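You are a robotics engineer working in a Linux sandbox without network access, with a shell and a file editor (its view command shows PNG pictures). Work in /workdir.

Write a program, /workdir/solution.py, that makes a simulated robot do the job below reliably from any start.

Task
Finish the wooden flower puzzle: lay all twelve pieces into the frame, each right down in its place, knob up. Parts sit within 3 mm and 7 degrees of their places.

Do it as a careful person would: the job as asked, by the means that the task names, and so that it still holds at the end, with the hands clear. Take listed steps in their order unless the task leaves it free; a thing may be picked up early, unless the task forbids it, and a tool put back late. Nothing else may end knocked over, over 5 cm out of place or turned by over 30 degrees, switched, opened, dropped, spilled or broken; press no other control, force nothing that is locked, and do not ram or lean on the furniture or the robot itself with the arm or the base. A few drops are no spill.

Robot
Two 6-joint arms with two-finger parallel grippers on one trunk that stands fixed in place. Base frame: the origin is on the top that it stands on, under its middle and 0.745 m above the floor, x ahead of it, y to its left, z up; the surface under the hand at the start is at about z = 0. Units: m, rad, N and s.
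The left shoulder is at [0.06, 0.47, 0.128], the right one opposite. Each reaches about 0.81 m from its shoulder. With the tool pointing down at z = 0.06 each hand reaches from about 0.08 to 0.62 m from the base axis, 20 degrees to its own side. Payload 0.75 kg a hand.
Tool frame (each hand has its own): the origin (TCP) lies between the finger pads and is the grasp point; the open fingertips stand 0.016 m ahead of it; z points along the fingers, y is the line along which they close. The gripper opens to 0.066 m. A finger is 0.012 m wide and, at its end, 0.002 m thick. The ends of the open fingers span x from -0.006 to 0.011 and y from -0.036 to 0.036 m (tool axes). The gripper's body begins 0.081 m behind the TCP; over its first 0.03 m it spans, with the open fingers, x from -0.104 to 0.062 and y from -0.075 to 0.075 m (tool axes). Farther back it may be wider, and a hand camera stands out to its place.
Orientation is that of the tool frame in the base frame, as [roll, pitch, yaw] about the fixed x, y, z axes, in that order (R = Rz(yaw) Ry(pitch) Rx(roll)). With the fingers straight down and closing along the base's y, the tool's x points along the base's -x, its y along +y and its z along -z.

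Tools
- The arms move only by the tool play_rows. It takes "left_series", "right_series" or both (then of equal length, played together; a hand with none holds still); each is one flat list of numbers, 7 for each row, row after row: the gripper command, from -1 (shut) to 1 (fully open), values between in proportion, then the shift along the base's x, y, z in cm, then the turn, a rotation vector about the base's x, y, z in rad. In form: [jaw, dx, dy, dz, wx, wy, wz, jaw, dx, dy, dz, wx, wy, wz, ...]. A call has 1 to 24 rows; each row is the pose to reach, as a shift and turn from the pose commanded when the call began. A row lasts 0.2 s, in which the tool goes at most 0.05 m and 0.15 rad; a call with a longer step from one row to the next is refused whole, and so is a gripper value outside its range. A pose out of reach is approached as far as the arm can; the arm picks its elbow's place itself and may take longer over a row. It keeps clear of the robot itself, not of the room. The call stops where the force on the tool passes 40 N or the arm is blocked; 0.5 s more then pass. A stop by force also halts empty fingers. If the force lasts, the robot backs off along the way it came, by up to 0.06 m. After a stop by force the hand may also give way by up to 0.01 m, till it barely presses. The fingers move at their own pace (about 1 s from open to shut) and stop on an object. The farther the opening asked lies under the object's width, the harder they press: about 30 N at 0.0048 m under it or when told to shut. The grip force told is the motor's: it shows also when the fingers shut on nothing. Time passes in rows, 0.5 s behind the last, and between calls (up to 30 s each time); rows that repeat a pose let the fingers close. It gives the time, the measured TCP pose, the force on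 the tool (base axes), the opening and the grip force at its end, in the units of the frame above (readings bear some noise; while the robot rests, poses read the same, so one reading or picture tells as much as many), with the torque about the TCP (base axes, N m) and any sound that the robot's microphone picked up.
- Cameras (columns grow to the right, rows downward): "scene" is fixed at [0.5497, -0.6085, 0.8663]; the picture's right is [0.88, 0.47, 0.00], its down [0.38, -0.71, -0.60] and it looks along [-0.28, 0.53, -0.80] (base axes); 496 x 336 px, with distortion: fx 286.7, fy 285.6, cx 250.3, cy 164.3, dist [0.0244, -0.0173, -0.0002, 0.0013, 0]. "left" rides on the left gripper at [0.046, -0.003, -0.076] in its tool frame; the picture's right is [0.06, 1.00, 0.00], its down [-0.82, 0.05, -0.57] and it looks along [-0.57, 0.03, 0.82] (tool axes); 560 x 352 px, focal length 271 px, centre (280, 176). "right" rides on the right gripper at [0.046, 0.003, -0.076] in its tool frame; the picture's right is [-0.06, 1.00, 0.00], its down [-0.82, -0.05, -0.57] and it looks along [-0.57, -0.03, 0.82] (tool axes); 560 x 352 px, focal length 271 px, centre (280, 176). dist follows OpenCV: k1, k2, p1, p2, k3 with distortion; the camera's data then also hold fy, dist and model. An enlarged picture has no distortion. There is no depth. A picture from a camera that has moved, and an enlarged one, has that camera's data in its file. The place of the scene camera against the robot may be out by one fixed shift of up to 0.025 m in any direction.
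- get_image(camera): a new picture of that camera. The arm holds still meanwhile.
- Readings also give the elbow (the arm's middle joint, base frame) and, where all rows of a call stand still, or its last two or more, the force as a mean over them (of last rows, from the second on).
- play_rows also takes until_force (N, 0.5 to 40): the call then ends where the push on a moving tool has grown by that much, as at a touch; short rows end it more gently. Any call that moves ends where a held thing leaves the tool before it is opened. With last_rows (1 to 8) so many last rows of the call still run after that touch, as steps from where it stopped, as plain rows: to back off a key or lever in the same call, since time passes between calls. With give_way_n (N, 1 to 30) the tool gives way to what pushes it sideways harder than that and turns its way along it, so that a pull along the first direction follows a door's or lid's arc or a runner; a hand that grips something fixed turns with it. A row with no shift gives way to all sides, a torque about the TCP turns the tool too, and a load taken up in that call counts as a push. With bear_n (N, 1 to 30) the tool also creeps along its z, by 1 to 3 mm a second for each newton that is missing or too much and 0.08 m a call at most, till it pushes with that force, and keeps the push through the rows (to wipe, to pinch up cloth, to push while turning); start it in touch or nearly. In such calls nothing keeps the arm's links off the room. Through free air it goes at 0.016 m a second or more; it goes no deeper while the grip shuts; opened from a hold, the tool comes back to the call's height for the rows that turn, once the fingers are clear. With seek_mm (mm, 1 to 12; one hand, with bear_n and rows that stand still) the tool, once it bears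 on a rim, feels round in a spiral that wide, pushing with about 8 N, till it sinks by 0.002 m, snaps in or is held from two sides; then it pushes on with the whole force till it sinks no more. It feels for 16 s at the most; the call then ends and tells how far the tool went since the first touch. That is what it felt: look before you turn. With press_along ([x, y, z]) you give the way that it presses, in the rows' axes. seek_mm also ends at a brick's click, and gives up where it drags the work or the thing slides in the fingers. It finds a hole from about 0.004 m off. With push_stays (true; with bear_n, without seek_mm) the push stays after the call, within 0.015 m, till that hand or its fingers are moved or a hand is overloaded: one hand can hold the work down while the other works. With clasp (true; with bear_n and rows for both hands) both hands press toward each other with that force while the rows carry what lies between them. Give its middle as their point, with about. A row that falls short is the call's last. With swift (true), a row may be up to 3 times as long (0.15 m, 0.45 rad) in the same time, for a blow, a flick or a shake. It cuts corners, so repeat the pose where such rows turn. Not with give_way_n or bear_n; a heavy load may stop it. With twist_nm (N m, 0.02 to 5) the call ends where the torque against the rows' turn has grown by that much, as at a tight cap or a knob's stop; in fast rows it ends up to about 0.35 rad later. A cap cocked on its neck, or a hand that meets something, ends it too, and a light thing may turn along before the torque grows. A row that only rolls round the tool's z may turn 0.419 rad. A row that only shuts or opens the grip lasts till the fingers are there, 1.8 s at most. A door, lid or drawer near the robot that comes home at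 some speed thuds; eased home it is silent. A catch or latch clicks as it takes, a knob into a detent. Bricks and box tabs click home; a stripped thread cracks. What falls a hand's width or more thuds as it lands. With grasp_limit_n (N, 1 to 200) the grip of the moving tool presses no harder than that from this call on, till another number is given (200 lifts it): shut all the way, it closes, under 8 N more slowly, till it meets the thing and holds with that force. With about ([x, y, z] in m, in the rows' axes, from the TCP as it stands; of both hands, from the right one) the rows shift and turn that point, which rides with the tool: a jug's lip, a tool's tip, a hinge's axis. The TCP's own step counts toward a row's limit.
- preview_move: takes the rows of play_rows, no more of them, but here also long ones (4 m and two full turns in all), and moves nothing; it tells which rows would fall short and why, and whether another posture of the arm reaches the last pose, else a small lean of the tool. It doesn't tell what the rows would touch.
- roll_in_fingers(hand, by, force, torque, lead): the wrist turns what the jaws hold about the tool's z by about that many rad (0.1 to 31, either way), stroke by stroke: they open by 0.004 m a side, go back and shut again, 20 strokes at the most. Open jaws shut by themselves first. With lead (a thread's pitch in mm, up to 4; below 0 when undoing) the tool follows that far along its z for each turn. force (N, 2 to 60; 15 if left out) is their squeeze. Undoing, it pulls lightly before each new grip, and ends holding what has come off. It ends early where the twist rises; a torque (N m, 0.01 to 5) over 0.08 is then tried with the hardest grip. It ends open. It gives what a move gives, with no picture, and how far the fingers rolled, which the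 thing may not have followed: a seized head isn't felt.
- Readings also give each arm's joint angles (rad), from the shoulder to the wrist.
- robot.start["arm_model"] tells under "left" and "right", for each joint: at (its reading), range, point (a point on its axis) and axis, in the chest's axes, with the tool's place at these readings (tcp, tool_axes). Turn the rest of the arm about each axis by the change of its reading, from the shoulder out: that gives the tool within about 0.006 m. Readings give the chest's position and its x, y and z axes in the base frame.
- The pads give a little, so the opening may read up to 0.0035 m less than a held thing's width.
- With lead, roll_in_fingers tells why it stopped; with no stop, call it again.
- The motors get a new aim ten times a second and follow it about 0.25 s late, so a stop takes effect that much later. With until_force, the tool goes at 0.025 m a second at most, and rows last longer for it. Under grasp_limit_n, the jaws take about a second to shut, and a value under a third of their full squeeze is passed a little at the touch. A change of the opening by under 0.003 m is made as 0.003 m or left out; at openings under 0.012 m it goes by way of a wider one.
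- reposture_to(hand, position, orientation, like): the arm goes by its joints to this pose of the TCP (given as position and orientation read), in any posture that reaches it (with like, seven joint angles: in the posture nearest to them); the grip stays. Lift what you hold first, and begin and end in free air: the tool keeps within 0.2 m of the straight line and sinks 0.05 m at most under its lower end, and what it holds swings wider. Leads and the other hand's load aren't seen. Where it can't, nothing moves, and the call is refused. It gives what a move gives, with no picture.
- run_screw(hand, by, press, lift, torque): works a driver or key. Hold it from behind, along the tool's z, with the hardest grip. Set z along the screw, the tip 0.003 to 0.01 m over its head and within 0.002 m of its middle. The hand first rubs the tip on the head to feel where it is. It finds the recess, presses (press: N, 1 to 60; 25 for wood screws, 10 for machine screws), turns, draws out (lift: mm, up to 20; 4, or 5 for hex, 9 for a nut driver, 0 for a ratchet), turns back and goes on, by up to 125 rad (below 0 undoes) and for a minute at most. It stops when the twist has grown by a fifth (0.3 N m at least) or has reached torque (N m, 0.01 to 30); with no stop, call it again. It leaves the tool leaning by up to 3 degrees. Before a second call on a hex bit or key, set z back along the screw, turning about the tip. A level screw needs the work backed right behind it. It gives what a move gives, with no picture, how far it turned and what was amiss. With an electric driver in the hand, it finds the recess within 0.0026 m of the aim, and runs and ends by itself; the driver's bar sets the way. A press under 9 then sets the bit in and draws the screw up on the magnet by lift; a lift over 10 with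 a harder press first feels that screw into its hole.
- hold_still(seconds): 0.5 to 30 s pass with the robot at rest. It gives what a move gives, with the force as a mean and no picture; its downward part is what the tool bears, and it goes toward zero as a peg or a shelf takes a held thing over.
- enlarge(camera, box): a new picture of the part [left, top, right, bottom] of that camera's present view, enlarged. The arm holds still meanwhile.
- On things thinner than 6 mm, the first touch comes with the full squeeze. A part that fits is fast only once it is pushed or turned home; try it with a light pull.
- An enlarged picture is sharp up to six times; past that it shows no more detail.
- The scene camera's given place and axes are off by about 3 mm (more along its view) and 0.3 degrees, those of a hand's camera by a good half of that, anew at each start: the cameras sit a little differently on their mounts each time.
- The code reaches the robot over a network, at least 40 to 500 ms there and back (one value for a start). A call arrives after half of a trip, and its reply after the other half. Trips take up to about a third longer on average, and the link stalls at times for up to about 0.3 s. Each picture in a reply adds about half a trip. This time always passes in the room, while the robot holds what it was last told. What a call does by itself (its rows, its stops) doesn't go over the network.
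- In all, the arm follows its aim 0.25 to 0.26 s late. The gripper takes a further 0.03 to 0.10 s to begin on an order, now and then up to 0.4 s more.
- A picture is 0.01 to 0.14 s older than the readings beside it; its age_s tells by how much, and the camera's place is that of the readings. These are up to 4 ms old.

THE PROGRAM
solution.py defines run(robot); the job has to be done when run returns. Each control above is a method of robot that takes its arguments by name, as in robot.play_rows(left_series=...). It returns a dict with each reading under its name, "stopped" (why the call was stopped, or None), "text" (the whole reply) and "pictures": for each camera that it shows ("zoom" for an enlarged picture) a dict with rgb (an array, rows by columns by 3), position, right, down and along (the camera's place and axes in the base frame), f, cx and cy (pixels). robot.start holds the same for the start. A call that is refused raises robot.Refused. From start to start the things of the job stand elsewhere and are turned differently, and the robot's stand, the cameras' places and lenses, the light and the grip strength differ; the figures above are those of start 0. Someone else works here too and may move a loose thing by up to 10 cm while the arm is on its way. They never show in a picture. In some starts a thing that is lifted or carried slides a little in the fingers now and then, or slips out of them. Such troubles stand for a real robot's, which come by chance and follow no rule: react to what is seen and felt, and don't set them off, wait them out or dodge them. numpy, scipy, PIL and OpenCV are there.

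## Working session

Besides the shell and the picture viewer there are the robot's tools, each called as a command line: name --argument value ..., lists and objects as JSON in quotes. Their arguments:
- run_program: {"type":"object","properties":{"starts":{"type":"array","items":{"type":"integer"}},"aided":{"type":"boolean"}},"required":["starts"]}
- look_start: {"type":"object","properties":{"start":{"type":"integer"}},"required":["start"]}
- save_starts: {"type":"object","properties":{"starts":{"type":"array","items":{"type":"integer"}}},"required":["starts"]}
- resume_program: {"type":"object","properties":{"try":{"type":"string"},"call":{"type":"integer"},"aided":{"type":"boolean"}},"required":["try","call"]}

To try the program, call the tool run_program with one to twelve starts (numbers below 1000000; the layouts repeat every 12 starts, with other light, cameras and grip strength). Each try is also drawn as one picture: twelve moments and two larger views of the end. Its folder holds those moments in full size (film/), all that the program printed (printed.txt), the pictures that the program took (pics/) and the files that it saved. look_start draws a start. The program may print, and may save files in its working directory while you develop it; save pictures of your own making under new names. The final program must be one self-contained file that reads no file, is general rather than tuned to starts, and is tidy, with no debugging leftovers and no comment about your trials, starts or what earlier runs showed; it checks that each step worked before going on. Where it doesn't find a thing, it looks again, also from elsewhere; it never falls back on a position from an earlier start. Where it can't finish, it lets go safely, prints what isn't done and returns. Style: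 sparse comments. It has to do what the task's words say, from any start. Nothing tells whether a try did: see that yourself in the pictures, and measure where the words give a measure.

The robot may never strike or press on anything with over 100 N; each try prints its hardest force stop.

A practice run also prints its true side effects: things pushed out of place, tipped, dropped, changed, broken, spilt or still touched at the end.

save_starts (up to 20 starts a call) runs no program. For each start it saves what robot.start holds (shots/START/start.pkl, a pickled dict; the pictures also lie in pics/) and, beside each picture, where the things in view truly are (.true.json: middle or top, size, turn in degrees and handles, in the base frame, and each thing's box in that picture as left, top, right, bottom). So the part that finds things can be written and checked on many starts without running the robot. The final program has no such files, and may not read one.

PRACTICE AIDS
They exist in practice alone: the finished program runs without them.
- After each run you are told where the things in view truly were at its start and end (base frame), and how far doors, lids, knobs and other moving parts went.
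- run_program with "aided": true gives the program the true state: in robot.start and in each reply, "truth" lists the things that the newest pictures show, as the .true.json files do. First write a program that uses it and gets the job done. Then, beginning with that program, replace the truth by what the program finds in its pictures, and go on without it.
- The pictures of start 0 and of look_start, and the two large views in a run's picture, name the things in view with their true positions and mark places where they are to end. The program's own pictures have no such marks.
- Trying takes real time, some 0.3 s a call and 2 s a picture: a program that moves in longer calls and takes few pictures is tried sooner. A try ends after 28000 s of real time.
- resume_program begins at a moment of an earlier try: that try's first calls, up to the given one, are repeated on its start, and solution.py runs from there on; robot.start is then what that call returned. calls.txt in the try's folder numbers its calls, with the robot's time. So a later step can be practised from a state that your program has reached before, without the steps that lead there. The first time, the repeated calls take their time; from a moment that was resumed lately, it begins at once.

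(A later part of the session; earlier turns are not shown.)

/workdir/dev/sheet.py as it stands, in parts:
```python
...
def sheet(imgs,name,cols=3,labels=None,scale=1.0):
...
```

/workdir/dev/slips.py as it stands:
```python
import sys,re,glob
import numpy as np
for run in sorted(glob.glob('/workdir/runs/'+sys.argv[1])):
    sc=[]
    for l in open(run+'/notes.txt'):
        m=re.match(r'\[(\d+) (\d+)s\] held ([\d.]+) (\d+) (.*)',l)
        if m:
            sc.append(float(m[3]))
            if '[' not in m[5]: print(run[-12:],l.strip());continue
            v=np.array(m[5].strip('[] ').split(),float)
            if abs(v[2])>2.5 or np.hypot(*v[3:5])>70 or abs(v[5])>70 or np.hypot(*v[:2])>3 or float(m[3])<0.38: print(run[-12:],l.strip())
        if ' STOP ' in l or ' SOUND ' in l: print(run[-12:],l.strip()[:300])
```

run_program --starts '[12,13,14,15,17,18,22,23]' --aided true

```text
start 12: the program ran to its end; ended at 1235 s after 907 calls; force stops 0; side effects: none; picture: runs/028_start12/film.png
truly, at the start (base frame, m): puzzle frame middle [0.308, -0.021, 0.009], turned 162.0 degrees; yellow petal piece middle [0.463, 0.173, 0.022], turned 125.0 degrees; yellow petal piece middle [0.344, 0.272, 0.022], turned 84.0 degrees; yellow petal piece middle [0.192, 0.367, 0.019], turned -60.0 degrees; yellow petal piece middle [0.465, -0.424, 0.022], turned 158.0 degrees; yellow petal piece middle [0.354, -0.411, 0.022], turned 24.0 degrees; yellow petal piece middle [0.232, -0.272, 0.022], turned 174.0 degrees; orange middle piece middle [0.353, -0.3, 0.022], turned -80.0 degrees; large leaf piece middle [0.327, 0.386, 0.022], turned 124.0 degrees; long leaf piece middle [0.458, -0.295, 0.022], turned 151.0 degrees; broad leaf piece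 middle [0.202, -0.416, 0.018], turned -175.0 degrees; small leaf piece middle [0.253, 0.257, 0.022], turned -54.0 degrees; brown stalk piece middle [0.415, 0.319, 0.022], turned -80.0 degrees; puzzle parts board middle [0.333, 0.275, 0.004], turned -85.0 degrees; puzzle pieces board middle [0.35, -0.333, 0.004], turned -92.0 degrees
truly, at the end (base frame, m): puzzle frame middle [0.301, -0.022, 0.009], turned 162.0 degrees; yellow petal piece middle [0.238, 0.002, 0.027], turned 64.0 degrees; yellow petal piece middle [0.199, -0.001, 0.027], turned 125.0 degrees; yellow petal piece middle [0.182, -0.036, 0.027], turned -176.0 degrees; yellow petal piece middle [0.204, -0.069, 0.027], turned -116.0 degrees; yellow petal piece middle [0.261, -0.031, 0.027], turned 3.0 degrees; yellow petal piece middle [0.243, -0.066, 0.027], turned -56.0 degrees; orange middle piece middle [0.22, -0.034, 0.027], turned 124.0 degrees; large leaf piece middle [0.345, 0.042, 0.027], turned 154.0 degrees; long leaf piece middle [0.396, -0.055, 0.027], turned -90.0 degrees; broad leaf piece middle [0.331, -0.064, 0.027], turned -118.0 degrees; small leaf piece middle [0.282, 0.029, 0.027], turned 142.0 degrees; brown stalk piece middle [0.37, -0.003, 0.027], turned -159.0 degrees; puzzle pieces board middle [0.35, -0.333, 0.004], turned -92.0 degrees; puzzle parts board middle [0.333, 0.275, 0.004], turned -85.0 degrees; yellow t-shirt middle [0.305, -0.586, 0.028], its own corners (two of the hem, then the upper outer ends) [[0.242, -0.568, 0.002], [0.271, -0.655, 0.002], [0.301, -0.682, 0.001], [0.261, -0.504, 0.001]], the middle of its top edge [0.405, -0.607, 0.002], 20% lying open
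All twelve pieces lie in their places.

start 13: the program ran to its end; ended at 1299 s after 1143 calls; force stops 0; side effects: none; picture: runs/028_start13/film.png
truly, at the start (base frame, m): puzzle frame middle [0.354, -0.009, 0.009], turned -89.0 degrees; yellow petal piece middle [0.46, 0.185, 0.022], turned -115.0 degrees; yellow petal piece middle [0.357, 0.24, 0.022], turned 1.0 degrees; yellow petal piece middle [0.112, 0.242, 0.014], turned 118.0 degrees; yellow petal piece middle [0.471, -0.391, 0.022], turned -8.0 degrees; yellow petal piece middle [0.34, -0.44, 0.022], turned 59.0 degrees; yellow petal piece middle [0.228, -0.279, 0.022], turned 52.0 degrees; orange middle piece middle [0.372, -0.33, 0.022], turned -144.0 degrees; large leaf piece middle [0.355, 0.353, 0.022], turned 130.0 degrees; long leaf piece middle [0.482, -0.271, 0.019], turned -120.0 degrees; broad leaf piece middle [0.249, -0.388, 0.022], turned -38.0 degrees; small leaf piece middle [0.281, 0.245, 0.022], turned 165.0 degrees; brown stalk piece middle [0.435, 0.312, 0.022], turned -85.0 degrees; puzzle parts board middle [0.35, 0.275, 0.004], turned -90.0 degrees; puzzle pieces board middle [0.347, -0.329, 0.004], turned -89.0 degrees
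truly, at the end (base frame, m): puzzle frame middle [0.348, -0.003, 0.009], turned -91.0 degrees; yellow petal piece middle [0.368, -0.039, 0.027], turned 111.0 degrees; yellow petal piece middle [0.344, -0.069, 0.027], turned 171.0 degrees; yellow petal piece middle [0.407, -0.045, 0.027], turned 53.0 degrees; yellow petal piece middle [0.358, -0.107, 0.027], turned -129.0 degrees; yellow petal piece middle [0.421, -0.082, 0.027], turned -8.0 degrees; yellow petal piece middle [0.397, -0.113, 0.027], turned -69.0 degrees; orange middle piece middle [0.383, -0.076, 0.027], turned -129.0 degrees; large leaf piece middle [0.274, 0.019, 0.027], turned -99.0 degrees; long leaf piece middle [0.352, 0.098, 0.027], turned 17.0 degrees; broad leaf piece middle [0.379, 0.037, 0.027], turned -11.0 degrees; small leaf piece middle [0.306, -0.037, 0.027], turned -111.0 degrees; brown stalk piece middle [0.309, 0.056, 0.027], turned -52.0 degrees; puzzle pieces board middle [0.347, -0.329, 0.004], turned -89.0 degrees; puzzle parts board middle [0.35, 0.275, 0.004], turned -90.0 degrees; yellow t-shirt middle [0.305, -0.586, 0.028], its own corners (two of the hem, then the upper outer ends) [[0.242, -0.568, 0.002], [0.271, -0.655, 0.002], [0.301, -0.682, 0.001], [0.261, -0.504, 0.001]], the middle of its top edge [0.405, -0.607, 0.002], 20% lying open
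Setback: the small leaf is not under the hand
Setback: the small leaf is not where it was
All twelve pieces lie in their places.

start 14: the program ran to its end; ended at 1180 s after 1003 calls; force stops 0; side effects: none; picture: runs/028_start14/film.png
truly, at the start (base frame, m): puzzle frame middle [0.334, -0.009, 0.009], turned -176.0 degrees; yellow petal piece middle [0.439, 0.213, 0.022], turned 81.0 degrees; yellow petal piece middle [0.36, 0.159, 0.022], turned 40.0 degrees; yellow petal piece middle [0.257, 0.384, 0.022], turned -71.0 degrees; yellow petal piece middle [0.485, -0.421, 0.019], turned 96.0 degrees; yellow petal piece middle [0.368, -0.377, 0.022], turned 103.0 degrees; yellow petal piece middle [0.23, -0.274, 0.022], turned 65.0 degrees; orange middle piece middle [0.35, -0.245, 0.022], turned -80.0 degrees; large leaf piece middle [0.394, 0.276, 0.022], turned 7.0 degrees; long leaf piece middle [0.454, -0.297, 0.022], turned 116.0 degrees; broad leaf piece middle [0.211, -0.404, 0.018], turned 110.0 degrees; small leaf piece middle [0.254, 0.243, 0.022], turned 70.0 degrees; brown stalk piece middle [0.457, 0.38, 0.022], turned -38.0 degrees; puzzle parts board middle [0.332, 0.279, 0.004], turned -90.0 degrees; puzzle pieces board middle [0.35, -0.315, 0.004], turned -90.0 degrees
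truly, at the end (base frame, m): puzzle frame middle [0.323, -0.013, 0.009], turned -176.0 degrees; yellow petal piece middle [0.256, -0.014, 0.027], turned 87.0 degrees; yellow petal piece middle [0.221, -0.031, 0.027], turned 146.0 degrees; yellow petal piece middle [0.289, -0.036, 0.027], turned 26.0 degrees; yellow petal piece middle [0.286, -0.075, 0.027], turned -34.0 degrees; yellow petal piece middle [0.218, -0.07, 0.027], turned -154.0 degrees; yellow petal piece middle [0.25, -0.093, 0.027], turned -94.0 degrees; orange middle piece middle [0.252, -0.054, 0.027], turned 146.0 degrees; large leaf piece middle [0.34, 0.063, 0.027], turned 176.0 degrees; long leaf piece middle [0.424, -0.008, 0.027], turned -68.0 degrees; broad leaf piece middle [0.366, -0.041, 0.027], turned -96.0 degrees; small leaf piece middle [0.287, 0.027, 0.027], turned 164.0 degrees; brown stalk piece middle [0.38, 0.031, 0.027], turned -137.0 degrees; puzzle pieces board middle [0.35, -0.315, 0.004], turned -90.0 degrees; puzzle parts board middle [0.332, 0.279, 0.004], turned -90.0 degrees; yellow t-shirt middle [0.305, -0.586, 0.028], its own corners (two of the hem, then the upper outer ends) [[0.242, -0.568, 0.002], [0.271, -0.655, 0.002], [0.301, -0.682, 0.001], [0.261, -0.504, 0.001]], the middle of its top edge [0.405, -0.607, 0.002], 20% lying open
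All twelve pieces lie in their places.

start 15: the program ran to its end; ended at 1160 s after 1007 calls; force stops 0; side effects: none; picture: runs/028_start15/film.png
truly, at the start (base frame, m): puzzle frame middle [0.371, -0.035, 0.009], turned 3.0 degrees; yellow petal piece middle [0.452, 0.213, 0.022], turned -2.0 degrees; yellow petal piece middle [0.348, 0.29, 0.022], turned 151.0 degrees; yellow petal piece middle [0.26, 0.369, 0.022], turned 91.0 degrees; yellow petal piece middle [0.42, -0.411, 0.022], turned 96.0 degrees; yellow petal piece middle [0.352, -0.34, 0.022], turned -3.0 degrees; yellow petal piece middle [0.233, -0.268, 0.022], turned 97.0 degrees; orange middle piece middle [0.327, -0.212, 0.022], turned 139.0 degrees; large leaf piece middle [0.341, 0.411, 0.02], turned 129.0 degrees; long leaf piece middle [0.438, -0.286, 0.022], turned -37.0 degrees; broad leaf piece middle [0.207, -0.358, 0.018], turned 46.0 degrees; small leaf piece middle [0.243, 0.273, 0.022], turned -112.0 degrees; brown stalk piece middle [0.461, 0.349, 0.021], turned -126.0 degrees; puzzle parts board middle [0.335, 0.279, 0.004], turned -90.0 degrees; puzzle pieces board middle [0.346, -0.305, 0.004], turned -88.0 degrees
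truly, at the end (base frame, m): puzzle frame middle [0.368, -0.03, 0.009], turned 4.0 degrees; yellow petal piece middle [0.439, 0.05, 0.027], turned 86.0 degrees; yellow petal piece middle [0.472, 0.028, 0.027], turned 26.0 degrees; yellow petal piece middle [0.404, 0.033, 0.027], turned 146.0 degrees; yellow petal piece middle [0.47, -0.011, 0.027], turned -34.0 degrees; yellow petal piece middle [0.434, -0.029, 0.027], turned -94.0 degrees; yellow petal piece middle [0.401, -0.007, 0.027], turned -154.0 degrees; orange middle piece middle [0.437, 0.011, 0.027], turned 86.0 degrees; large leaf piece middle [0.352, -0.106, 0.027], turned -3.0 degrees; long leaf piece middle [0.267, -0.036, 0.027], turned 113.0 degrees; broad leaf piece middle [0.324, -0.002, 0.027], turned 84.0 degrees; small leaf piece middle [0.405, -0.07, 0.027], turned -16.0 degrees; brown stalk piece middle [0.311, -0.074, 0.027], turned 44.0 degrees; puzzle pieces board middle [0.346, -0.305, 0.004], turned -88.0 degrees; puzzle parts board middle [0.335, 0.279, 0.004], turned -90.0 degrees; yellow t-shirt middle [0.305, -0.586, 0.028], its own corners (two of the hem, then the upper outer ends) [[0.242, -0.568, 0.002], [0.271, -0.655, 0.002], [0.301, -0.682, 0.001], [0.261, -0.504, 0.001]], the middle of its top edge [0.405, -0.607, 0.002], 20% lying open
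All twelve pieces lie in their places.

start 17: the program ran to its end; ended at 1226 s after 1015 calls; force stops 0; side effects: none; picture: runs/028_start17/film.png
truly, at the start (base frame, m): puzzle frame middle [0.331, -0.028, 0.009], turned -86.0 degrees; yellow petal piece middle [0.434, 0.226, 0.022], turned -102.0 degrees; yellow petal piece middle [0.342, 0.173, 0.022], turned -120.0 degrees; yellow petal piece middle [0.208, 0.35, 0.017], turned 129.0 degrees; yellow petal piece middle [0.433, -0.358, 0.022], turned -152.0 degrees; yellow petal piece middle [0.322, -0.431, 0.022], turned -84.0 degrees; yellow petal piece middle [0.252, -0.322, 0.022], turned 63.0 degrees; orange middle piece middle [0.35, -0.245, 0.022], turned -80.0 degrees; large leaf piece middle [0.316, 0.339, 0.022], turned 45.0 degrees; long leaf piece middle [0.469, -0.289, 0.022], turned -15.0 degrees; broad leaf piece middle [0.145, -0.327, 0.014], turned 52.0 degrees; small leaf piece middle [0.132, 0.246, 0.014], turned -3.0 degrees; brown stalk piece middle [0.484, 0.356, 0.021], turned 23.0 degrees; puzzle parts board middle [0.352, 0.282, 0.004], turned -89.0 degrees; puzzle pieces board middle [0.35, -0.315, 0.004], turned -90.0 degrees
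truly, at the end (base frame, m): puzzle frame middle [0.325, -0.022, 0.009], turned -87.0 degrees; yellow petal piece middle [0.348, -0.056, 0.027], turned 115.0 degrees; yellow petal piece middle [0.387, -0.06, 0.027], turned 55.0 degrees; yellow petal piece middle [0.326, -0.089, 0.027], turned 175.0 degrees; yellow petal piece middle [0.404, -0.096, 0.027], turned -5.0 degrees; yellow petal piece middle [0.381, -0.128, 0.027], turned -65.0 degrees; yellow petal piece middle [0.342, -0.124, 0.027], turned -125.0 degrees; orange middle piece middle [0.364, -0.093, 0.027], turned 115.0 degrees; large leaf piece middle [0.251, -0.004, 0.027], turned -95.0 degrees; long leaf piece middle [0.323, 0.079, 0.027], turned 21.0 degrees; broad leaf piece middle [0.354, 0.021, 0.027], turned -7.0 degrees; small leaf piece middle [0.285, -0.057, 0.027], turned -107.0 degrees; brown stalk piece middle [0.283, 0.035, 0.027], turned -48.0 degrees; puzzle pieces board middle [0.35, -0.315, 0.004], turned -90.0 degrees; puzzle parts board middle [0.352, 0.282, 0.004], turned -89.0 degrees; yellow t-shirt middle [0.305, -0.586, 0.028], its own corners (two of the hem, then the upper outer ends) [[0.242, -0.568, 0.002], [0.271, -0.655, 0.002], [0.301, -0.682, 0.001], [0.261, -0.504, 0.001]], the middle of its top edge [0.405, -0.607, 0.002], 20% lying open
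All twelve pieces lie in their places.

start 18: the program ran to its end; ended at 1109 s after 963 calls; force stops 0; side effects: none; picture: runs/028_start18/film.png
truly, at the start (base frame, m): puzzle frame middle [0.342, -0.009, 0.009], turned -7.0 degrees; yellow petal piece middle [0.46, 0.182, 0.022], turned -24.0 degrees; yellow petal piece middle [0.384, 0.237, 0.022], turned -177.0 degrees; yellow petal piece middle [0.207, 0.341, 0.014], turned -41.0 degrees; yellow petal piece middle [0.483, -0.447, 0.019], turned -18.0 degrees; yellow petal piece middle [0.354, -0.403, 0.022], turned -58.0 degrees; yellow petal piece middle [0.241, -0.254, 0.022], turned 47.0 degrees; orange middle piece middle [0.378, -0.18, 0.019], turned 47.0 degrees; large leaf piece middle [0.318, 0.321, 0.022], turned 96.0 degrees; long leaf piece middle [0.465, -0.252, 0.022], turned -178.0 degrees; broad leaf piece middle [0.225, -0.341, 0.022], turned 150.0 degrees; small leaf piece middle [0.233, 0.271, 0.022], turned -47.0 degrees; brown stalk piece middle [0.479, 0.363, 0.022], turned -44.0 degrees; puzzle parts board middle [0.349, 0.281, 0.004], turned -93.0 degrees; puzzle pieces board middle [0.35, -0.315, 0.004], turned -90.0 degrees
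truly, at the end (base frame, m): puzzle frame middle [0.342, -0.01, 0.009], turned -7.0 degrees; yellow petal piece middle [0.428, 0.055, 0.027], turned 74.0 degrees; yellow petal piece middle [0.379, 0.006, 0.027], turned -166.0 degrees; yellow petal piece middle [0.456, 0.027, 0.027], turned 15.0 degrees; yellow petal piece middle [0.39, 0.045, 0.027], turned 135.0 degrees; yellow petal piece middle [0.445, -0.012, 0.027], turned -45.0 degrees; yellow petal piece middle [0.407, -0.022, 0.027], turned -106.0 degrees; orange middle piece middle [0.418, 0.017, 0.027], turned 14.0 degrees; large leaf piece middle [0.311, -0.081, 0.027], turned -15.0 degrees; long leaf piece middle [0.242, 0.005, 0.027], turned 101.0 degrees; broad leaf piece middle [0.305, 0.026, 0.027], turned 73.0 degrees; small leaf piece middle [0.37, -0.056, 0.027], turned -27.0 degrees; brown stalk piece middle [0.278, -0.042, 0.027], turned 32.0 degrees; puzzle pieces board middle [0.35, -0.315, 0.004], turned -90.0 degrees; puzzle parts board middle [0.349, 0.281, 0.004], turned -93.0 degrees; yellow t-shirt middle [0.305, -0.586, 0.028], its own corners (two of the hem, then the upper outer ends) [[0.242, -0.568, 0.002], [0.271, -0.655, 0.002], [0.301, -0.682, 0.001], [0.261, -0.504, 0.001]], the middle of its top edge [0.405, -0.607, 0.002], 20% lying open
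Setback: the stalk is not under the hand
All twelve pieces lie in their places.

start 22: the program ran to its end; ended at 1262 s after 964 calls; force stops 0; side effects: none; picture: runs/028_start22/film.png
truly, at the start (base frame, m): puzzle frame middle [0.318, -0.02, 0.009], turned -89.0 degrees; yellow petal piece middle [0.443, 0.198, 0.022], turned 43.0 degrees; yellow petal piece middle [0.359, 0.209, 0.022], turned -157.0 degrees; yellow petal piece middle [0.241, 0.389, 0.022], turned 71.0 degrees; yellow petal piece middle [0.468, -0.381, 0.022], turned 8.0 degrees; yellow petal piece middle [0.402, -0.427, 0.022], turned 89.0 degrees; orange middle piece middle [0.363, -0.295, 0.022], turned -87.0 degrees; large leaf piece middle [0.381, 0.336, 0.022], turned 67.0 degrees; long leaf piece middle [0.442, -0.3, 0.022], turned -154.0 degrees; broad leaf piece middle [0.268, -0.367, 0.022], turned -108.0 degrees; small leaf piece middle [0.272, 0.263, 0.022], turned 72.0 degrees; brown stalk piece middle [0.487, 0.331, 0.02], turned 117.0 degrees; puzzle parts board middle [0.355, 0.279, 0.004], turned -87.0 degrees; puzzle pieces board middle [0.35, -0.315, 0.004], turned -90.0 degrees
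truly, at the end (base frame, m): puzzle frame middle [0.313, -0.011, 0.009], turned -90.0 degrees; yellow petal piece middle [0.373, -0.052, 0.027], turned 53.0 degrees; yellow petal piece middle [0.31, -0.078, 0.027], turned 172.0 degrees; yellow petal piece middle [0.334, -0.047, 0.027], turned 112.0 degrees; yellow petal piece middle [0.388, -0.088, 0.027], turned -8.0 degrees; yellow petal piece middle [0.325, -0.115, 0.027], turned -128.0 degrees; yellow petal piece middle [0.364, -0.12, 0.027], turned -68.0 degrees; orange middle piece middle [0.349, -0.084, 0.027], turned 172.0 degrees; large leaf piece middle [0.239, 0.01, 0.027], turned -98.0 degrees; long leaf piece middle [0.315, 0.089, 0.027], turned 18.0 degrees; broad leaf piece middle [0.344, 0.03, 0.027], turned -10.0 degrees; small leaf piece middle [0.272, -0.046, 0.027], turned -110.0 degrees; brown stalk piece middle [0.274, 0.048, 0.027], turned -51.0 degrees; puzzle pieces board middle [0.35, -0.315, 0.004], turned -90.0 degrees; puzzle parts board middle [0.355, 0.279, 0.004], turned -87.0 degrees; yellow t-shirt middle [0.305, -0.586, 0.028], its own corners (two of the hem, then the upper outer ends) [[0.242, -0.568, 0.002], [0.271, -0.655, 0.002], [0.301, -0.682, 0.001], [0.261, -0.504, 0.001]], the middle of its top edge [0.405, -0.607, 0.002], 20% lying open
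All twelve pieces lie in their places.

start 23: the program ran to its end; ended at 1186 s after 959 calls; force stops 0; side effects: none; picture: runs/028_start23/film.png
truly, at the start (base frame, m): puzzle frame middle [0.323, -0.021, 0.009], turned -88.0 degrees; yellow petal piece middle [0.434, 0.188, 0.022], turned 40.0 degrees; yellow petal piece middle [0.35, 0.204, 0.022], turned -160.0 degrees; yellow petal piece middle [0.433, -0.367, 0.022], turned -127.0 degrees; yellow petal piece middle [0.36, -0.424, 0.022], turned -28.0 degrees; yellow petal piece middle [0.16, -0.356, 0.014], turned -159.0 degrees; orange middle piece middle [0.353, -0.252, 0.022], turned -79.0 degrees; large leaf piece middle [0.321, 0.283, 0.022], turned 8.0 degrees; long leaf piece middle [0.433, -0.271, 0.022], turned -114.0 degrees; broad leaf piece middle [0.277, -0.385, 0.022], turned 111.0 degrees; small leaf piece middle [0.162, 0.29, 0.014], turned -82.0 degrees; brown stalk piece middle [0.399, 0.346, 0.022], turned -93.0 degrees; puzzle parts board middle [0.35, 0.275, 0.004], turned -90.0 degrees; puzzle pieces board middle [0.355, -0.322, 0.004], turned -89.0 degrees
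truly, at the end (base frame, m): puzzle frame middle [0.316, -0.026, 0.009], turned -89.0 degrees; yellow petal piece middle [0.337, -0.061, 0.027], turned 113.0 degrees; yellow petal piece middle [0.314, -0.093, 0.027], turned 174.0 degrees; yellow petal piece middle [0.377, -0.067, 0.027], turned 52.0 degrees; yellow petal piece middle [0.392, -0.103, 0.027], turned -7.0 degrees; yellow petal piece middle [0.368, -0.134, 0.027], turned -68.0 degrees; yellow petal piece middle [0.329, -0.129, 0.027], turned -127.0 degrees; orange middle piece middle [0.353, -0.099, 0.027], turned 172.0 degrees; large leaf piece middle [0.242, -0.006, 0.027], turned -98.0 degrees; long leaf piece middle [0.317, 0.075, 0.027], turned 18.0 degrees; broad leaf piece middle [0.347, 0.015, 0.027], turned -9.0 degrees; small leaf piece middle [0.275, -0.061, 0.027], turned -110.0 degrees; brown stalk piece middle [0.276, 0.033, 0.027], turned -50.0 degrees; puzzle pieces board middle [0.355, -0.322, 0.004], turned -89.0 degrees; puzzle parts board middle [0.35, 0.275, 0.004], turned -90.0 degrees; yellow t-shirt middle [0.305, -0.586, 0.028], its own corners (two of the hem, then the upper outer ends) [[0.242, -0.568, 0.002], [0.271, -0.655, 0.002], [0.301, -0.682, 0.001], [0.261, -0.504, 0.001]], the middle of its top edge [0.405, -0.607, 0.002], 20% lying open
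Setback: the small leaf does not show in the fingers
All twelve pieces lie in their places.
```

```bash
cd /workdir; python dev/slips.py '028*'; python dev/sm.py '028_*' | grep -E "##|SETBACK|INTRUDER|None|:[1-9]\.|r[12] |SURVEY" | cut -c1-260
```

```text
/028_start13 [72 384s] held 0.44 38 [  0.9   1.6  -3.4 -22.1 -16.8  -0.9]
/028_start15 [81 503s] held 0.85 69 [  1.3  -0.4   0.2  70.1  18.4 -30.7]
/028_start15 [94 588s] held 0.69 35 [ 1.2 -0.2 -3.2 -5.4 -9.1  4.1]
/028_start15 [129 800s] held 0.87 35 [  1.1   0.1  -4.3   1.8 -15.5   2.4]
/028_start17 [113 659s] held 0.72 43 [ -1.   -1.7   0.4  -5.2   8.9 -95.9]
/028_start17 [212 1152s] held 0.43 39 [  1.3   0.4   4.   10.7 -69.2   3.3]
/028_start17 [215 1154s] held 0.37 40 [-0.6 -0.4 -1.6 25.  15.5 16.8]
/028_start22 [65 394s] held 0.37 32 [-0.   0.3  0.4  4.6 10.3 -7.8]
/028_start22 [67 400s] held 0.36 33 [ 0.  -0.  -0.1  1.5  1.4 -0.8]
/028_start23 [32 165s] held 0.38 66 [ 0.4  0.6  0.7 -3.1 -3.6 80.4]
/028_start23 [56 302s] held 0.17 25 [ -1.9   2.6   5.2  48.1  11.5 -19. ]
/028_start23 [62 357s] held 0.61 31 [  -0.    -0.8    0.3  -26.8   44.1 -122.8]
## 028_start12
 SURVEY SURVEY
27/143s large leaf 0 left 0.07 [315. 0.] room0.5 <way151 r0 z0.6> c0:None/0.36 c0:0.33/0.5
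162/1121s middle 11 right 0.14 [330. 6.9] room0.42 <way-114 r0 z0.0> c11:0.81/0.61 c5:0.46/0.72 c6:0.16/0.73 c9:0.36/0.72 c8:0.14/0.71 c3:0.4/0.57 c0:0.46/0.6 c4:1.47/0.62 c4:0.52/0.6 c1:0.25/0.64 c2:0.19/0.61 END@193 cpu 170 real 1752 calls 907
## 028_start13
 SURVEY SURVEY
60/325s small leaf 3 left 0.16 [240. -6.9] SETBACK@61 the small leaf is not under the hand SETBACK@65 the small leaf is not where it was
78/422s stalk 4 left 0.28 [285. 0.] room0.5 <way136 r0 z-0.5> c4:1.08/0.6 c4:0.33/0.57
127/750s petal 5 right 0.09 [315. 0.] room0.32 <way116 r1 z2.0> c5:0.63/0.7 c10:3.82/0.66 c10:3.89/0.74
142/826s petal 10 right 0.51 [165. 0.] room0.18 <way-180 r0 z0.8> c10:0.5/0.71 c5:0.98/0.69 INTRUDER@154 6 5 -0.4863305724512382
171/971s petal 6 right 0.07 [45. 0.] room0.71 <way57 r0 z0.1> c6:0.19/0.71 c5:0.24/0.7 SURVEY SURVEY
212/1130s middle 11 right 0.11 [210. 6.9] room0.61 <way120 r0 z-0.8> c11:0.69/0.58 c9:4.4/0.64 c9:4.39/0.71 c10:0.64/0.71
233/1212s petal 9 right 0.55 [240. 0.] room-0.24 <way-116 r0 z-0.5> c9:0.45/0.71 c8:0.45/0.72 c11:0.19/0.6 c10:0.63/0.7 c3:0.17/0.6 c4:0.43/0.6 c2:1.04/0.48 c2:0.2/0.64 END@261 cpu 198 real 1857 calls 1143
## 028_start14
 SURVEY SURVEY
27/128s large leaf 0 left 0.04 [330. 0.] room0.5 <way131 r0 z0.3> c0:None/0.38 c0:0.34/0.52
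152/932s petal 8 left 0.09 [270. 0.] room0.15 <way-91 r0 z-0.3> c8:0.15/0.51 c7:0.09/0.71 INTRUDER@164 11 5 -0.1048801436406208
179/1085s middle 11 right 0.06 [150. -6.9] room0.51 <way-141 r0 z-0.2> c11:0.56/0.62 c5:0.22/0.7 c8:0.33/0.7 c3:0.48/0.57 c0:None/0.35 c0:0.66/0.52 c4:0.77/0.46 END@206 cpu 171 real 1707 calls 1003
## 028_start15
 SURVEY SURVEY
78/475s stalk 4 left 0.77 [255. 20.6] room0.5 <way37 r0 z0.1> c4:3.37/0.42 c4:0.97/0.5
126/783s petal 7 left 0.21 [315. 0.] room0.47 <way164 r0 z-0.5> (c6:3.41/0.65) c7:0.13/0.66 c6:3.69/0.65 c6:3.5/0.66
182/1081s middle 11 right 0.65 [90. 20.6] room0.68 <way26 r0 z0.5> c11:0.34/0.52 c8:0.35/0.62 c5:0.13/0.69 c2:1.26/0.63 c2:0.3/0.66 c4:0.4/0.46 c0:0.43/0.61 END@209 cpu 162 real 1664 calls 1007
## 028_start17
 SURVEY SURVEY
62/342s petal 5 right 0.11 [315. 0.] room1.1 <way112 r0 z0.4> c5:0.51/0.7 INTRUDER@71 10 5 -0.0034230530257013925
150/875s middle 11 right 0.08 [15. 0.] room0.27 <way117 r0 z0.1> c11:0.56/0.6 c9:0.19/0.7 c10:0.18/0.7 c6:0.2/0.69 SURVEY SURVEY
192/1056s broad leaf 2 left 0.03 [300. 0.] room0.5 <way-51 r0 z0.3> c2:None/0.32 c2:0.28/0.62
207/1120s small leaf 3 left 0.23 [195. -6.9] room0.5 <way40 r2 z4.1> c3:0.47/0.6 c0:0.25/0.57 c8:0.24/0.71 c9:0.23/0.71 c11:0.41/0.6 c7:0.31/0.71 c10:0.29/0.71 END@238 cpu 193 real 1755 calls 1015
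## 028_start18
 SURVEY SURVEY
71/403s stalk 4 left 0.08 [270. 6.9] SETBACK@73 the stalk is not under the hand
75/430s stalk 4 left 0.22 [105. -6.9] room0.5 <way46 r1 z2.4> c4:0.5/0.52
148/877s petal 7 right 0.36 [315. 20.6] room0.5 <way-78 r1 z1.8> c7:0.3/0.6 c8:0.18/0.6 c6:0.62/0.54 INTRUDER@161 11 7 -0.031639997761711613
177/1024s middle 11 right 0.28 [30. 20.6] room-0.04 <way39 r0 z0.0> c11:0.38/0.48 c8:0.17/0.58 c5:0.09/0.65 c3:0.58/0.51 c2:1.26/0.56 c2:0.61/0.6 c4:0.97/0.46 c0:0.35/0.57 END@205 cpu 157 real 1627 calls 963
## 028_start22
 SURVEY SURVEY
38/209s long leaf 1 right 0.52 [45. 20.6] room0.5 <way46 r0 z0.4> c1:None/0.36 c1:0.29/0.53
95/618s petal 7 left 0.46 [45. -13.8] room0.4 <way-113 r1 z1.6> c7:0.29/0.65
120/788s petal 9 left 0.34 [105. 13.8] room0.49 <way121 r0 z0.1> c9:0.41/0.62 c8:None/0.09 c8:None/0.1 c8:None/0.11 c8:None/0.12
154/956s petal 10 right 0.08 [15. 0.] room0.8 <way-179 r0 z0.2> c10:0.59/0.65 SURVEY SURVEY
195/1161s middle 11 right 0.11 [330. 6.9] room0.21 <way121 r0 z0.6> c11:0.36/0.52 c9:0.35/0.64 c10:0.31/0.65 c6:0.21/0.64 c3:0.32/0.53 c4:None/0.39 c4:0.48/0.42 c2:None/0.32 c2:0.27/0.54 END@225 cpu 167 real 1745 calls 964
## 028_start23
 SURVEY SURVEY
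40/214s long leaf 1 right 0.34 [45. 13.8] room0.5 <way47 r0 z-0.1> c1:None/0.37 c1:0.17/0.54
53/285s small leaf 3 left 0.31 [60. 13.8] room0.5 SETBACK@56 the small leaf does not show in the fingers
92/578s petal 10 right 3.01 [195. -20.6] room0.47 <way178 r0 z-0.8> c10:None/0.3 c10:0.21/0.62
159/974s middle 11 right 0.11 [330. 6.9] room0.28 <way120 r0 z0.7> c11:0.46/0.57 c9:0.24/0.7 c10:0.13/0.69 c6:0.11/0.67 SURVEY SURVEY
```

```bash
cd /workdir; awk '{n=substr($1,2)+0} n>=120&&n<160' runs/028_start22/notes.txt | grep -v "track" | sed -E 's/ a\([^)]*\)//g' | cut -c1-700; echo; awk '{n=substr($1,2)+0} n>=53&&n<66' runs/028_start23/notes.txt | grep -v "track" | sed -E 's/ a\([^)]*\)//g' | cut -c1-200;  awk '{n=substr($1,2)+0} n>=71&&n<76' runs/028_start18/notes.txt | cut -c1-200; cat dev/v1.py dev/v5.py
```

```text
[120 788s] inspect petal 0.65 91 [  1.    0.7  -3.7 -23.7  10.8  -0.7]
[120 788s] ===== petal 9 left 0.34 None False [105.   13.8]
[121 794s] pick 32 0.66 83 [-0.1 -0.2  0.2  0.4  0.2  1.2] [-2.1 -0.8 -0.4  2.7 -7.1  4.4]
[122 797s] pick 0 0.63 68 [-0.  -0.2 -0.1 -2.3 -3.1 -0.1] [-0.4 -1.  -0.6  4.6  2.7 -2.1]
[122 801s] aim [0. 0. 0. 0. 0. 0.] 0.49
[123 804s] held 0.54 36 [-0.   0.2  0.2  4.   9.2  5.5]
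[125 812s] held 0.58 36 [-0.  -0.   0.  -0.1  0.6  1.2]
[127 841s] descent way121 cam20 t(1.0 -0.3 z16.5 y-9 t-10 F0) t(0.0 0.3 z16.3 y-5 t-10 F-0) l(0.3 1.0 z14.8 y-5 t-12 F0) l(0.1 0.8 z14.0 y-6 t-10 F0) l(-0.1 0.5 z13.9 y-6 t-9 F0) l(-0.2 0.7 z12.4 y-6 t-9 F0) l(-0.2 0.9 z12.2 y-6 t-10 F-1) l(-0.3 0.7 z12.1 y-6 t-9 F-0) l(-0.4 0.4 z11.4 y-6 t-9 F1) l(-1.7 1.1 z9.7 y-7 t-1 F-1) l(-1.5 1.8 z8.6 y-5 t-1 F1) l(-1.3 1.8 z8.3 y-6 t-3 F0) l(-1.9 1.2 z8.3 y-1 t0 F2) l(-1.6 0.4 z7.7 y-1 t2 F1) l(-1.8 -0.4 z7.2 y-2 t4 F1) l(-1.6 -0.4 z6.5 y0 t4 F4) s(-3.4 -0.4 z6.1 y2 t164 F3) s(-1.8 -0.6 z4.7 y4 t158 F3) s(-0.3 0.2 z4.9 y7 t151 F-1) p(-0.3 0.2 z4.9 y7 t151 F0) p(-0.2 0.1 z4.6 y7 t151 F3) s(-0.2 -1.0 z3.6 y6 t150 F4) s(-0.1 -1.1 z3.6 y5 t146 F1) p(-0.0 
[127 844s] descent e(5.2 1.0 z0.0 y-1 t-15 F2) e(5.2 1.0 z0.0 y-0 t-17 F2) e(5.2 1.0 z0.0 y-0 t-18 F-0) | tilt [-2.4 18.2]
[129 854s] check! petal 9 0.41 0.62 91 3.8 [  0.4  -0.3   0.8   4.7  -3.5 -12. ]
[131 857s] check! petal 8 None 0.09 85 3.9 [  0.9   3.9   4.6 123.9  -7.3   1.5]
[133 860s] check! petal 8 None 0.1 89 3.7 [ -2.9   0.5   2.1 -64.7 -93.9 -19.5]
[135 864s] check! petal 8 None 0.11 91 3.5 [   1.     2.6   -0.1 -142.8   90.6  -35.4]
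[137 868s] check! petal 8 None 0.12 89 3.4 [ -3.2   1.5   5.9 -20.1  47.   -9. ]
[139 877s] inspect petal 0.58 91 [   9.7   -4.     5.    60.6 -265.6 -739.3]
[139 877s] ===== petal 8 right 0.17 None False [105.    6.9]
[140 888s] pick 32 0.59 89 [ 0.1 -0.4 -0.3  0.8  0.3  1. ] [ 0.6  0.5 -0.8  1.7  2.1  6.4]
[141 890s] pick 0 0.53 70 [-0.   0.2 -0.   7.1 -0.3  0.9] [-1.3  0.5  0.2 -4.   2.1  2.8]
[141 894s] aim [ 0.   0.3  0.   0.   0.  -8.7] 0.22
[142 896s] held 0.7 31 [-0.1  0.1  0.5 -7.2  4.6  0. ]
[144 904s] held 0.67 31 [-0.  -0.  -0.  -3.8  0.1  1.4]
[146 931s] descent way-56 cam-160 t(-0.8 -0.5 z18.1 y7 t-1 F-0) l(-0.6 -0.1 z17.9 y7 t-1 F-0) l(-0.4 0.1 z17.7 y6 t-4 F1) l(-0.6 -0.2 z15.7 y7 t-4 F-0) l(-0.6 -0.2 z15.6 y7 t-4 F1) l(-0.4 0.0 z15.2 y7 t-4 F1) l(-0.7 -0.4 z13.1 y7 t-4 F1) l(-0.5 -0.1 z13.0 y7 t-5 F2) l(-0.4 0.1 z12.8 y7 t-6 F1) l(-0.6 0.0 z11.1 y9 t-6 F1) l(-0.7 -0.3 z10.6 y9 t-6 F0) l(-0.5 -0.1 z10.4 y9 t-7 F-1) l(-0.2 0.3 z8.9 y9 t-7 F0) l(-0.0 0.5 z8.6 y9 t-8 F1) l(0.1 0.7 z7.4 y9 t-9 F0) l(-0.0 -0.4 z5.3 y9 t-9 F5) s(-0.7 -1.2 z5.1 y7 t148 F1) p(-0.7 -1.2 z5.0 y7 t148 F2) s(-0.8 -1.4 z4.5 y5 t148 F4) s(-0.7 -1.5 z4.3 y3 t144 F3) s(-0.5 -2.5 z2.7 y0 t138 F6) s(-0.5 -2.5 z2.7 y-2 t137 F4) v(-0.2 -1.1 z1.4 y-2 t109 F6) v(-0.
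[146 933s] descent e(1.0 -0.8 z-0.7 y-8 t-5 F2) e(1.0 -0.9 z-0.7 y-10 t-6 F-2) | tilt [4.8 2.8]
[148 943s] check! petal 8 0.28 0.67 91 3.6 [ 0.6 -0.2  0.3  3.3  3.7  0.6]
[150 945s] check! petal 9 0.45 0.66 91 3.8 [ 0.2 -0.6  0.9  4.7 -3.8 -6.8]
[152 948s] check! petal 7 0.34 0.65 90 3.8 [ -0.1   0.    0.4  -0.8   5.4 -30.4]
[154 956s] inspect petal 0.65 91 [ 4.   2.4 -9.3 -9.  42.8 -5.3]
[154 956s] ===== petal 10 right 0.08 None False [15.  0.]
[155 964s] pick 32 0.52 88 [-0.2  0.1  0.1  0.9 -3.4  0. ] [-3.1  2.6  1.6 -2.3 -2.  -0.9]
[156 968s] pick 0 0.63 75 [ 0.1  0.3  0.3 -0.5  2.5 -0.2] [-1.7  1.7  1.2 -1.8  2.3  5.5]
[156 974s] aim [-1.   0.   0.   0.   0.  -4.3] 0.8
[157 982s] held 0.73 35 [ 0.8  0.4 -0.1 -2.   1.9 12.8]
[159 991s] held 0.73 35 [-0.   0.   0.   2.3  0.9  1.1]

[53 285s] inspect small leaf 0.44 92 [ -1.8   3.4  -7.9 -13.7  25.   -4.8]
[53 285s] ===== small leaf 3 left 0.31 None False [60.  13.8]
[54 292s] pick 32 0.41 86 [  0.8  -0.5  -0.7  -9.4 -12.9 -13.3] [-0.5 -0.8  0.7 -0.8  2.5  0.2]
[55 295s] pick 0 0.35 70 [-0.2 -0.4  0.7 -4.3  8.5 -0.9] [ 1.3 -0.5  0.4 -6.8  6.1 -4.2]
[55 298s] aim [0. 0. 0. 0. 0. 0.] 0.5
[56 302s] held 0.17 25 [ -1.9   2.6   5.2  48.1  11.5 -19. ]
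[56 302s] SETBACK the small leaf does not show in the fingers
[56 325s] descent l(0.5 -0.3 z15.4 y-7 t-9 F-0) l(0.1 -0.6 z13.9 y-9 t-7 F1) l(0.1 -0.8 z12.8 y-11 t-7 F1) l(-0.1 -0.8 z10.4 y-6 t-8 F0) l(-0.6 -1.2 z9.6 y-3 t-6 F0) l(-0.4 -1.0 z8.6 y-1 t-6 F-0) l(-1
[57 333s] inspect small leaf 0.26 90 [ -16.4    6.6    1.4  -46.9  -23.1 -558.3]
[59 335s] inspect small leaf 0.42 86 [ -15.7    6.2   -4.7   17.7    3.4 -551.8]
[59 335s] ===== small leaf 3 left 1.04 None False [30.   6.9]
[60 343s] pick 32 0.39 84 [ 0.3 -0.4  0.1 -8.5 -3.5 -4.7] [ 0.3 -0.9  2.7  2.5  7.9 -2.3]
[61 349s] pick 0 0.4 81 [ 0.3 -0.3 -0.1  3.4  1.7 -2.1] [ 0.4 -0.2 -2.9 -8.9 -3.2 -0. ]
[61 353s] aim [0. 0. 0. 0. 0. 0.] 0.5
[62 357s] held 0.61 31 [  -0.    -0.8    0.3  -26.8   44.1 -122.8]
[64 363s] held 0.64 31 [-0.1 -0.   0.  -6.   7.   1.8]
[71 403s] inspect stalk 0.65 123 [ -1.2  -0.6   1.1 -31.4  15.6  -6.7]
[71 403s] ===== stalk 4 left 0.08 None False [270.    6.9]
[72 414s] pick 32 0.3 122 [  0.3  -0.6  -0.3 -44.9   8.8  -3.2] [-2.3  0.1 -0.6 -0.9 -1.7  0.5]
[73 417s] pick 0 0.26 68 [ 0.5 -0.4  0.3  5.3  1.7 -0.9] [-1.2 -0.8  0.5  3.2 -2.5  1. ]
[73 417s] SETBACK the stalk is not under the hand
[75 430s] inspect stalk 0.64 123 [  0.2   0.5   0.1  26.7 -39.3   2.5]
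[75 430s] ===== stalk 4 left 0.22 None False [105.   -6.9]
import sys;sys.path.insert(0,'dev')
from lib import *
LOG=load(sys.argv[1])
ims=[]
k=float(sys.argv[4]) if len(sys.argv)>4 else 1
for i in map(int,sys.argv[2].split(',')):
    l=LOG[i];im=cv2.resize(l['rgb'],None,fx=k,fy=k,interpolation=cv2.INTER_CUBIC);cv2.putText(im,f"{i} {l['tag']} {l['side']}",(5,20),0,.6,(0,0,255),2);ims.append(im)
save(ims,int(sys.argv[3]) if len(sys.argv)>3 else 3)
import sys;sys.path.insert(0,'dev')
from lib import *
ims=[];cache_={}
for a in sys.argv[1:]:
    run,i=a.split(':');i=int(i)
    if run not in cache_: cache_={run:load(run)}
    L=cache_[run];l=L[i];kind=kind_of(l['load']);v=view_of(l)
    new=L[i+1]['held']
    print(a,l['tag'],kind.name,twist(inv(l['held'])@new)*K, l['opening'])
    im=agree_draw(v,piece_edges(kind,knob=False),l['tool']@new,k=1.75)
    im=draw(v,piece_edges(kind,knob=False),l['tool']@l['held'],im,(255,255,255),1.75)
    ims.append(im)
save(ims,2)
```

```bash
cd /workdir; python dev/v1.py 028_start22 127,130,137,138 4; cp pics/sheet.png /tmp/s1.png; python dev/v1.py 028_start23 53,54,55,58 4;  cp pics/sheet.png /tmp/s2.png; python dev/v1.py 028_start18 70,71,72,74 4; python -c "
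import cv2,numpy as np
cv2.imwrite('pics/sheet.png',np.vstack([cv2.imread(p) for p in ('/tmp/s1.png','/tmp/s2.png','pics/sheet.png')]))"; awk '{n=substr($1,2)+0} n==127' runs/028_start22/notes.txt | grep descent | sed -E 's/ [alt]\([^)]*\)//g'
```

```text
[127 841s] descent way121 cam20 s(-3.4 -0.4 z6.1 y2 t164 F3) s(-1.8 -0.6 z4.7 y4 t158 F3) s(-0.3 0.2 z4.9 y7 t151 F-1) p(-0.3 0.2 z4.9 y7 t151 F0) p(-0.2 0.1 z4.6 y7 t151 F3) s(-0.2 -1.0 z3.6 y6 t150 F4) s(-0.1 -1.1 z3.6 y5 t146 F1) p(-0.0 -1.0 z3.6 y7 t146 F3) v(3.2 0.7 z3.8 y4 t113 F-0) v(3.8 -0.0 z3.2 y1 t86 F2) v(4.1 -0.3 z2.3 y4 t50 F2) v(4.2 -0.2 z2.1 y7 t18 F2) v(5.1 1.0 z0.1 y-0 t-14 F3) | tilt [-3.7 14.1]
[127 844s] descent e(5.2 1.0 z0.0 y-1 t-15 F2) e(5.2 1.0 z0.0 y-0 t-17 F2) e(5.2 1.0 z0.0 y-0 t-18 F-0) | tilt [-2.4 18.2]
```

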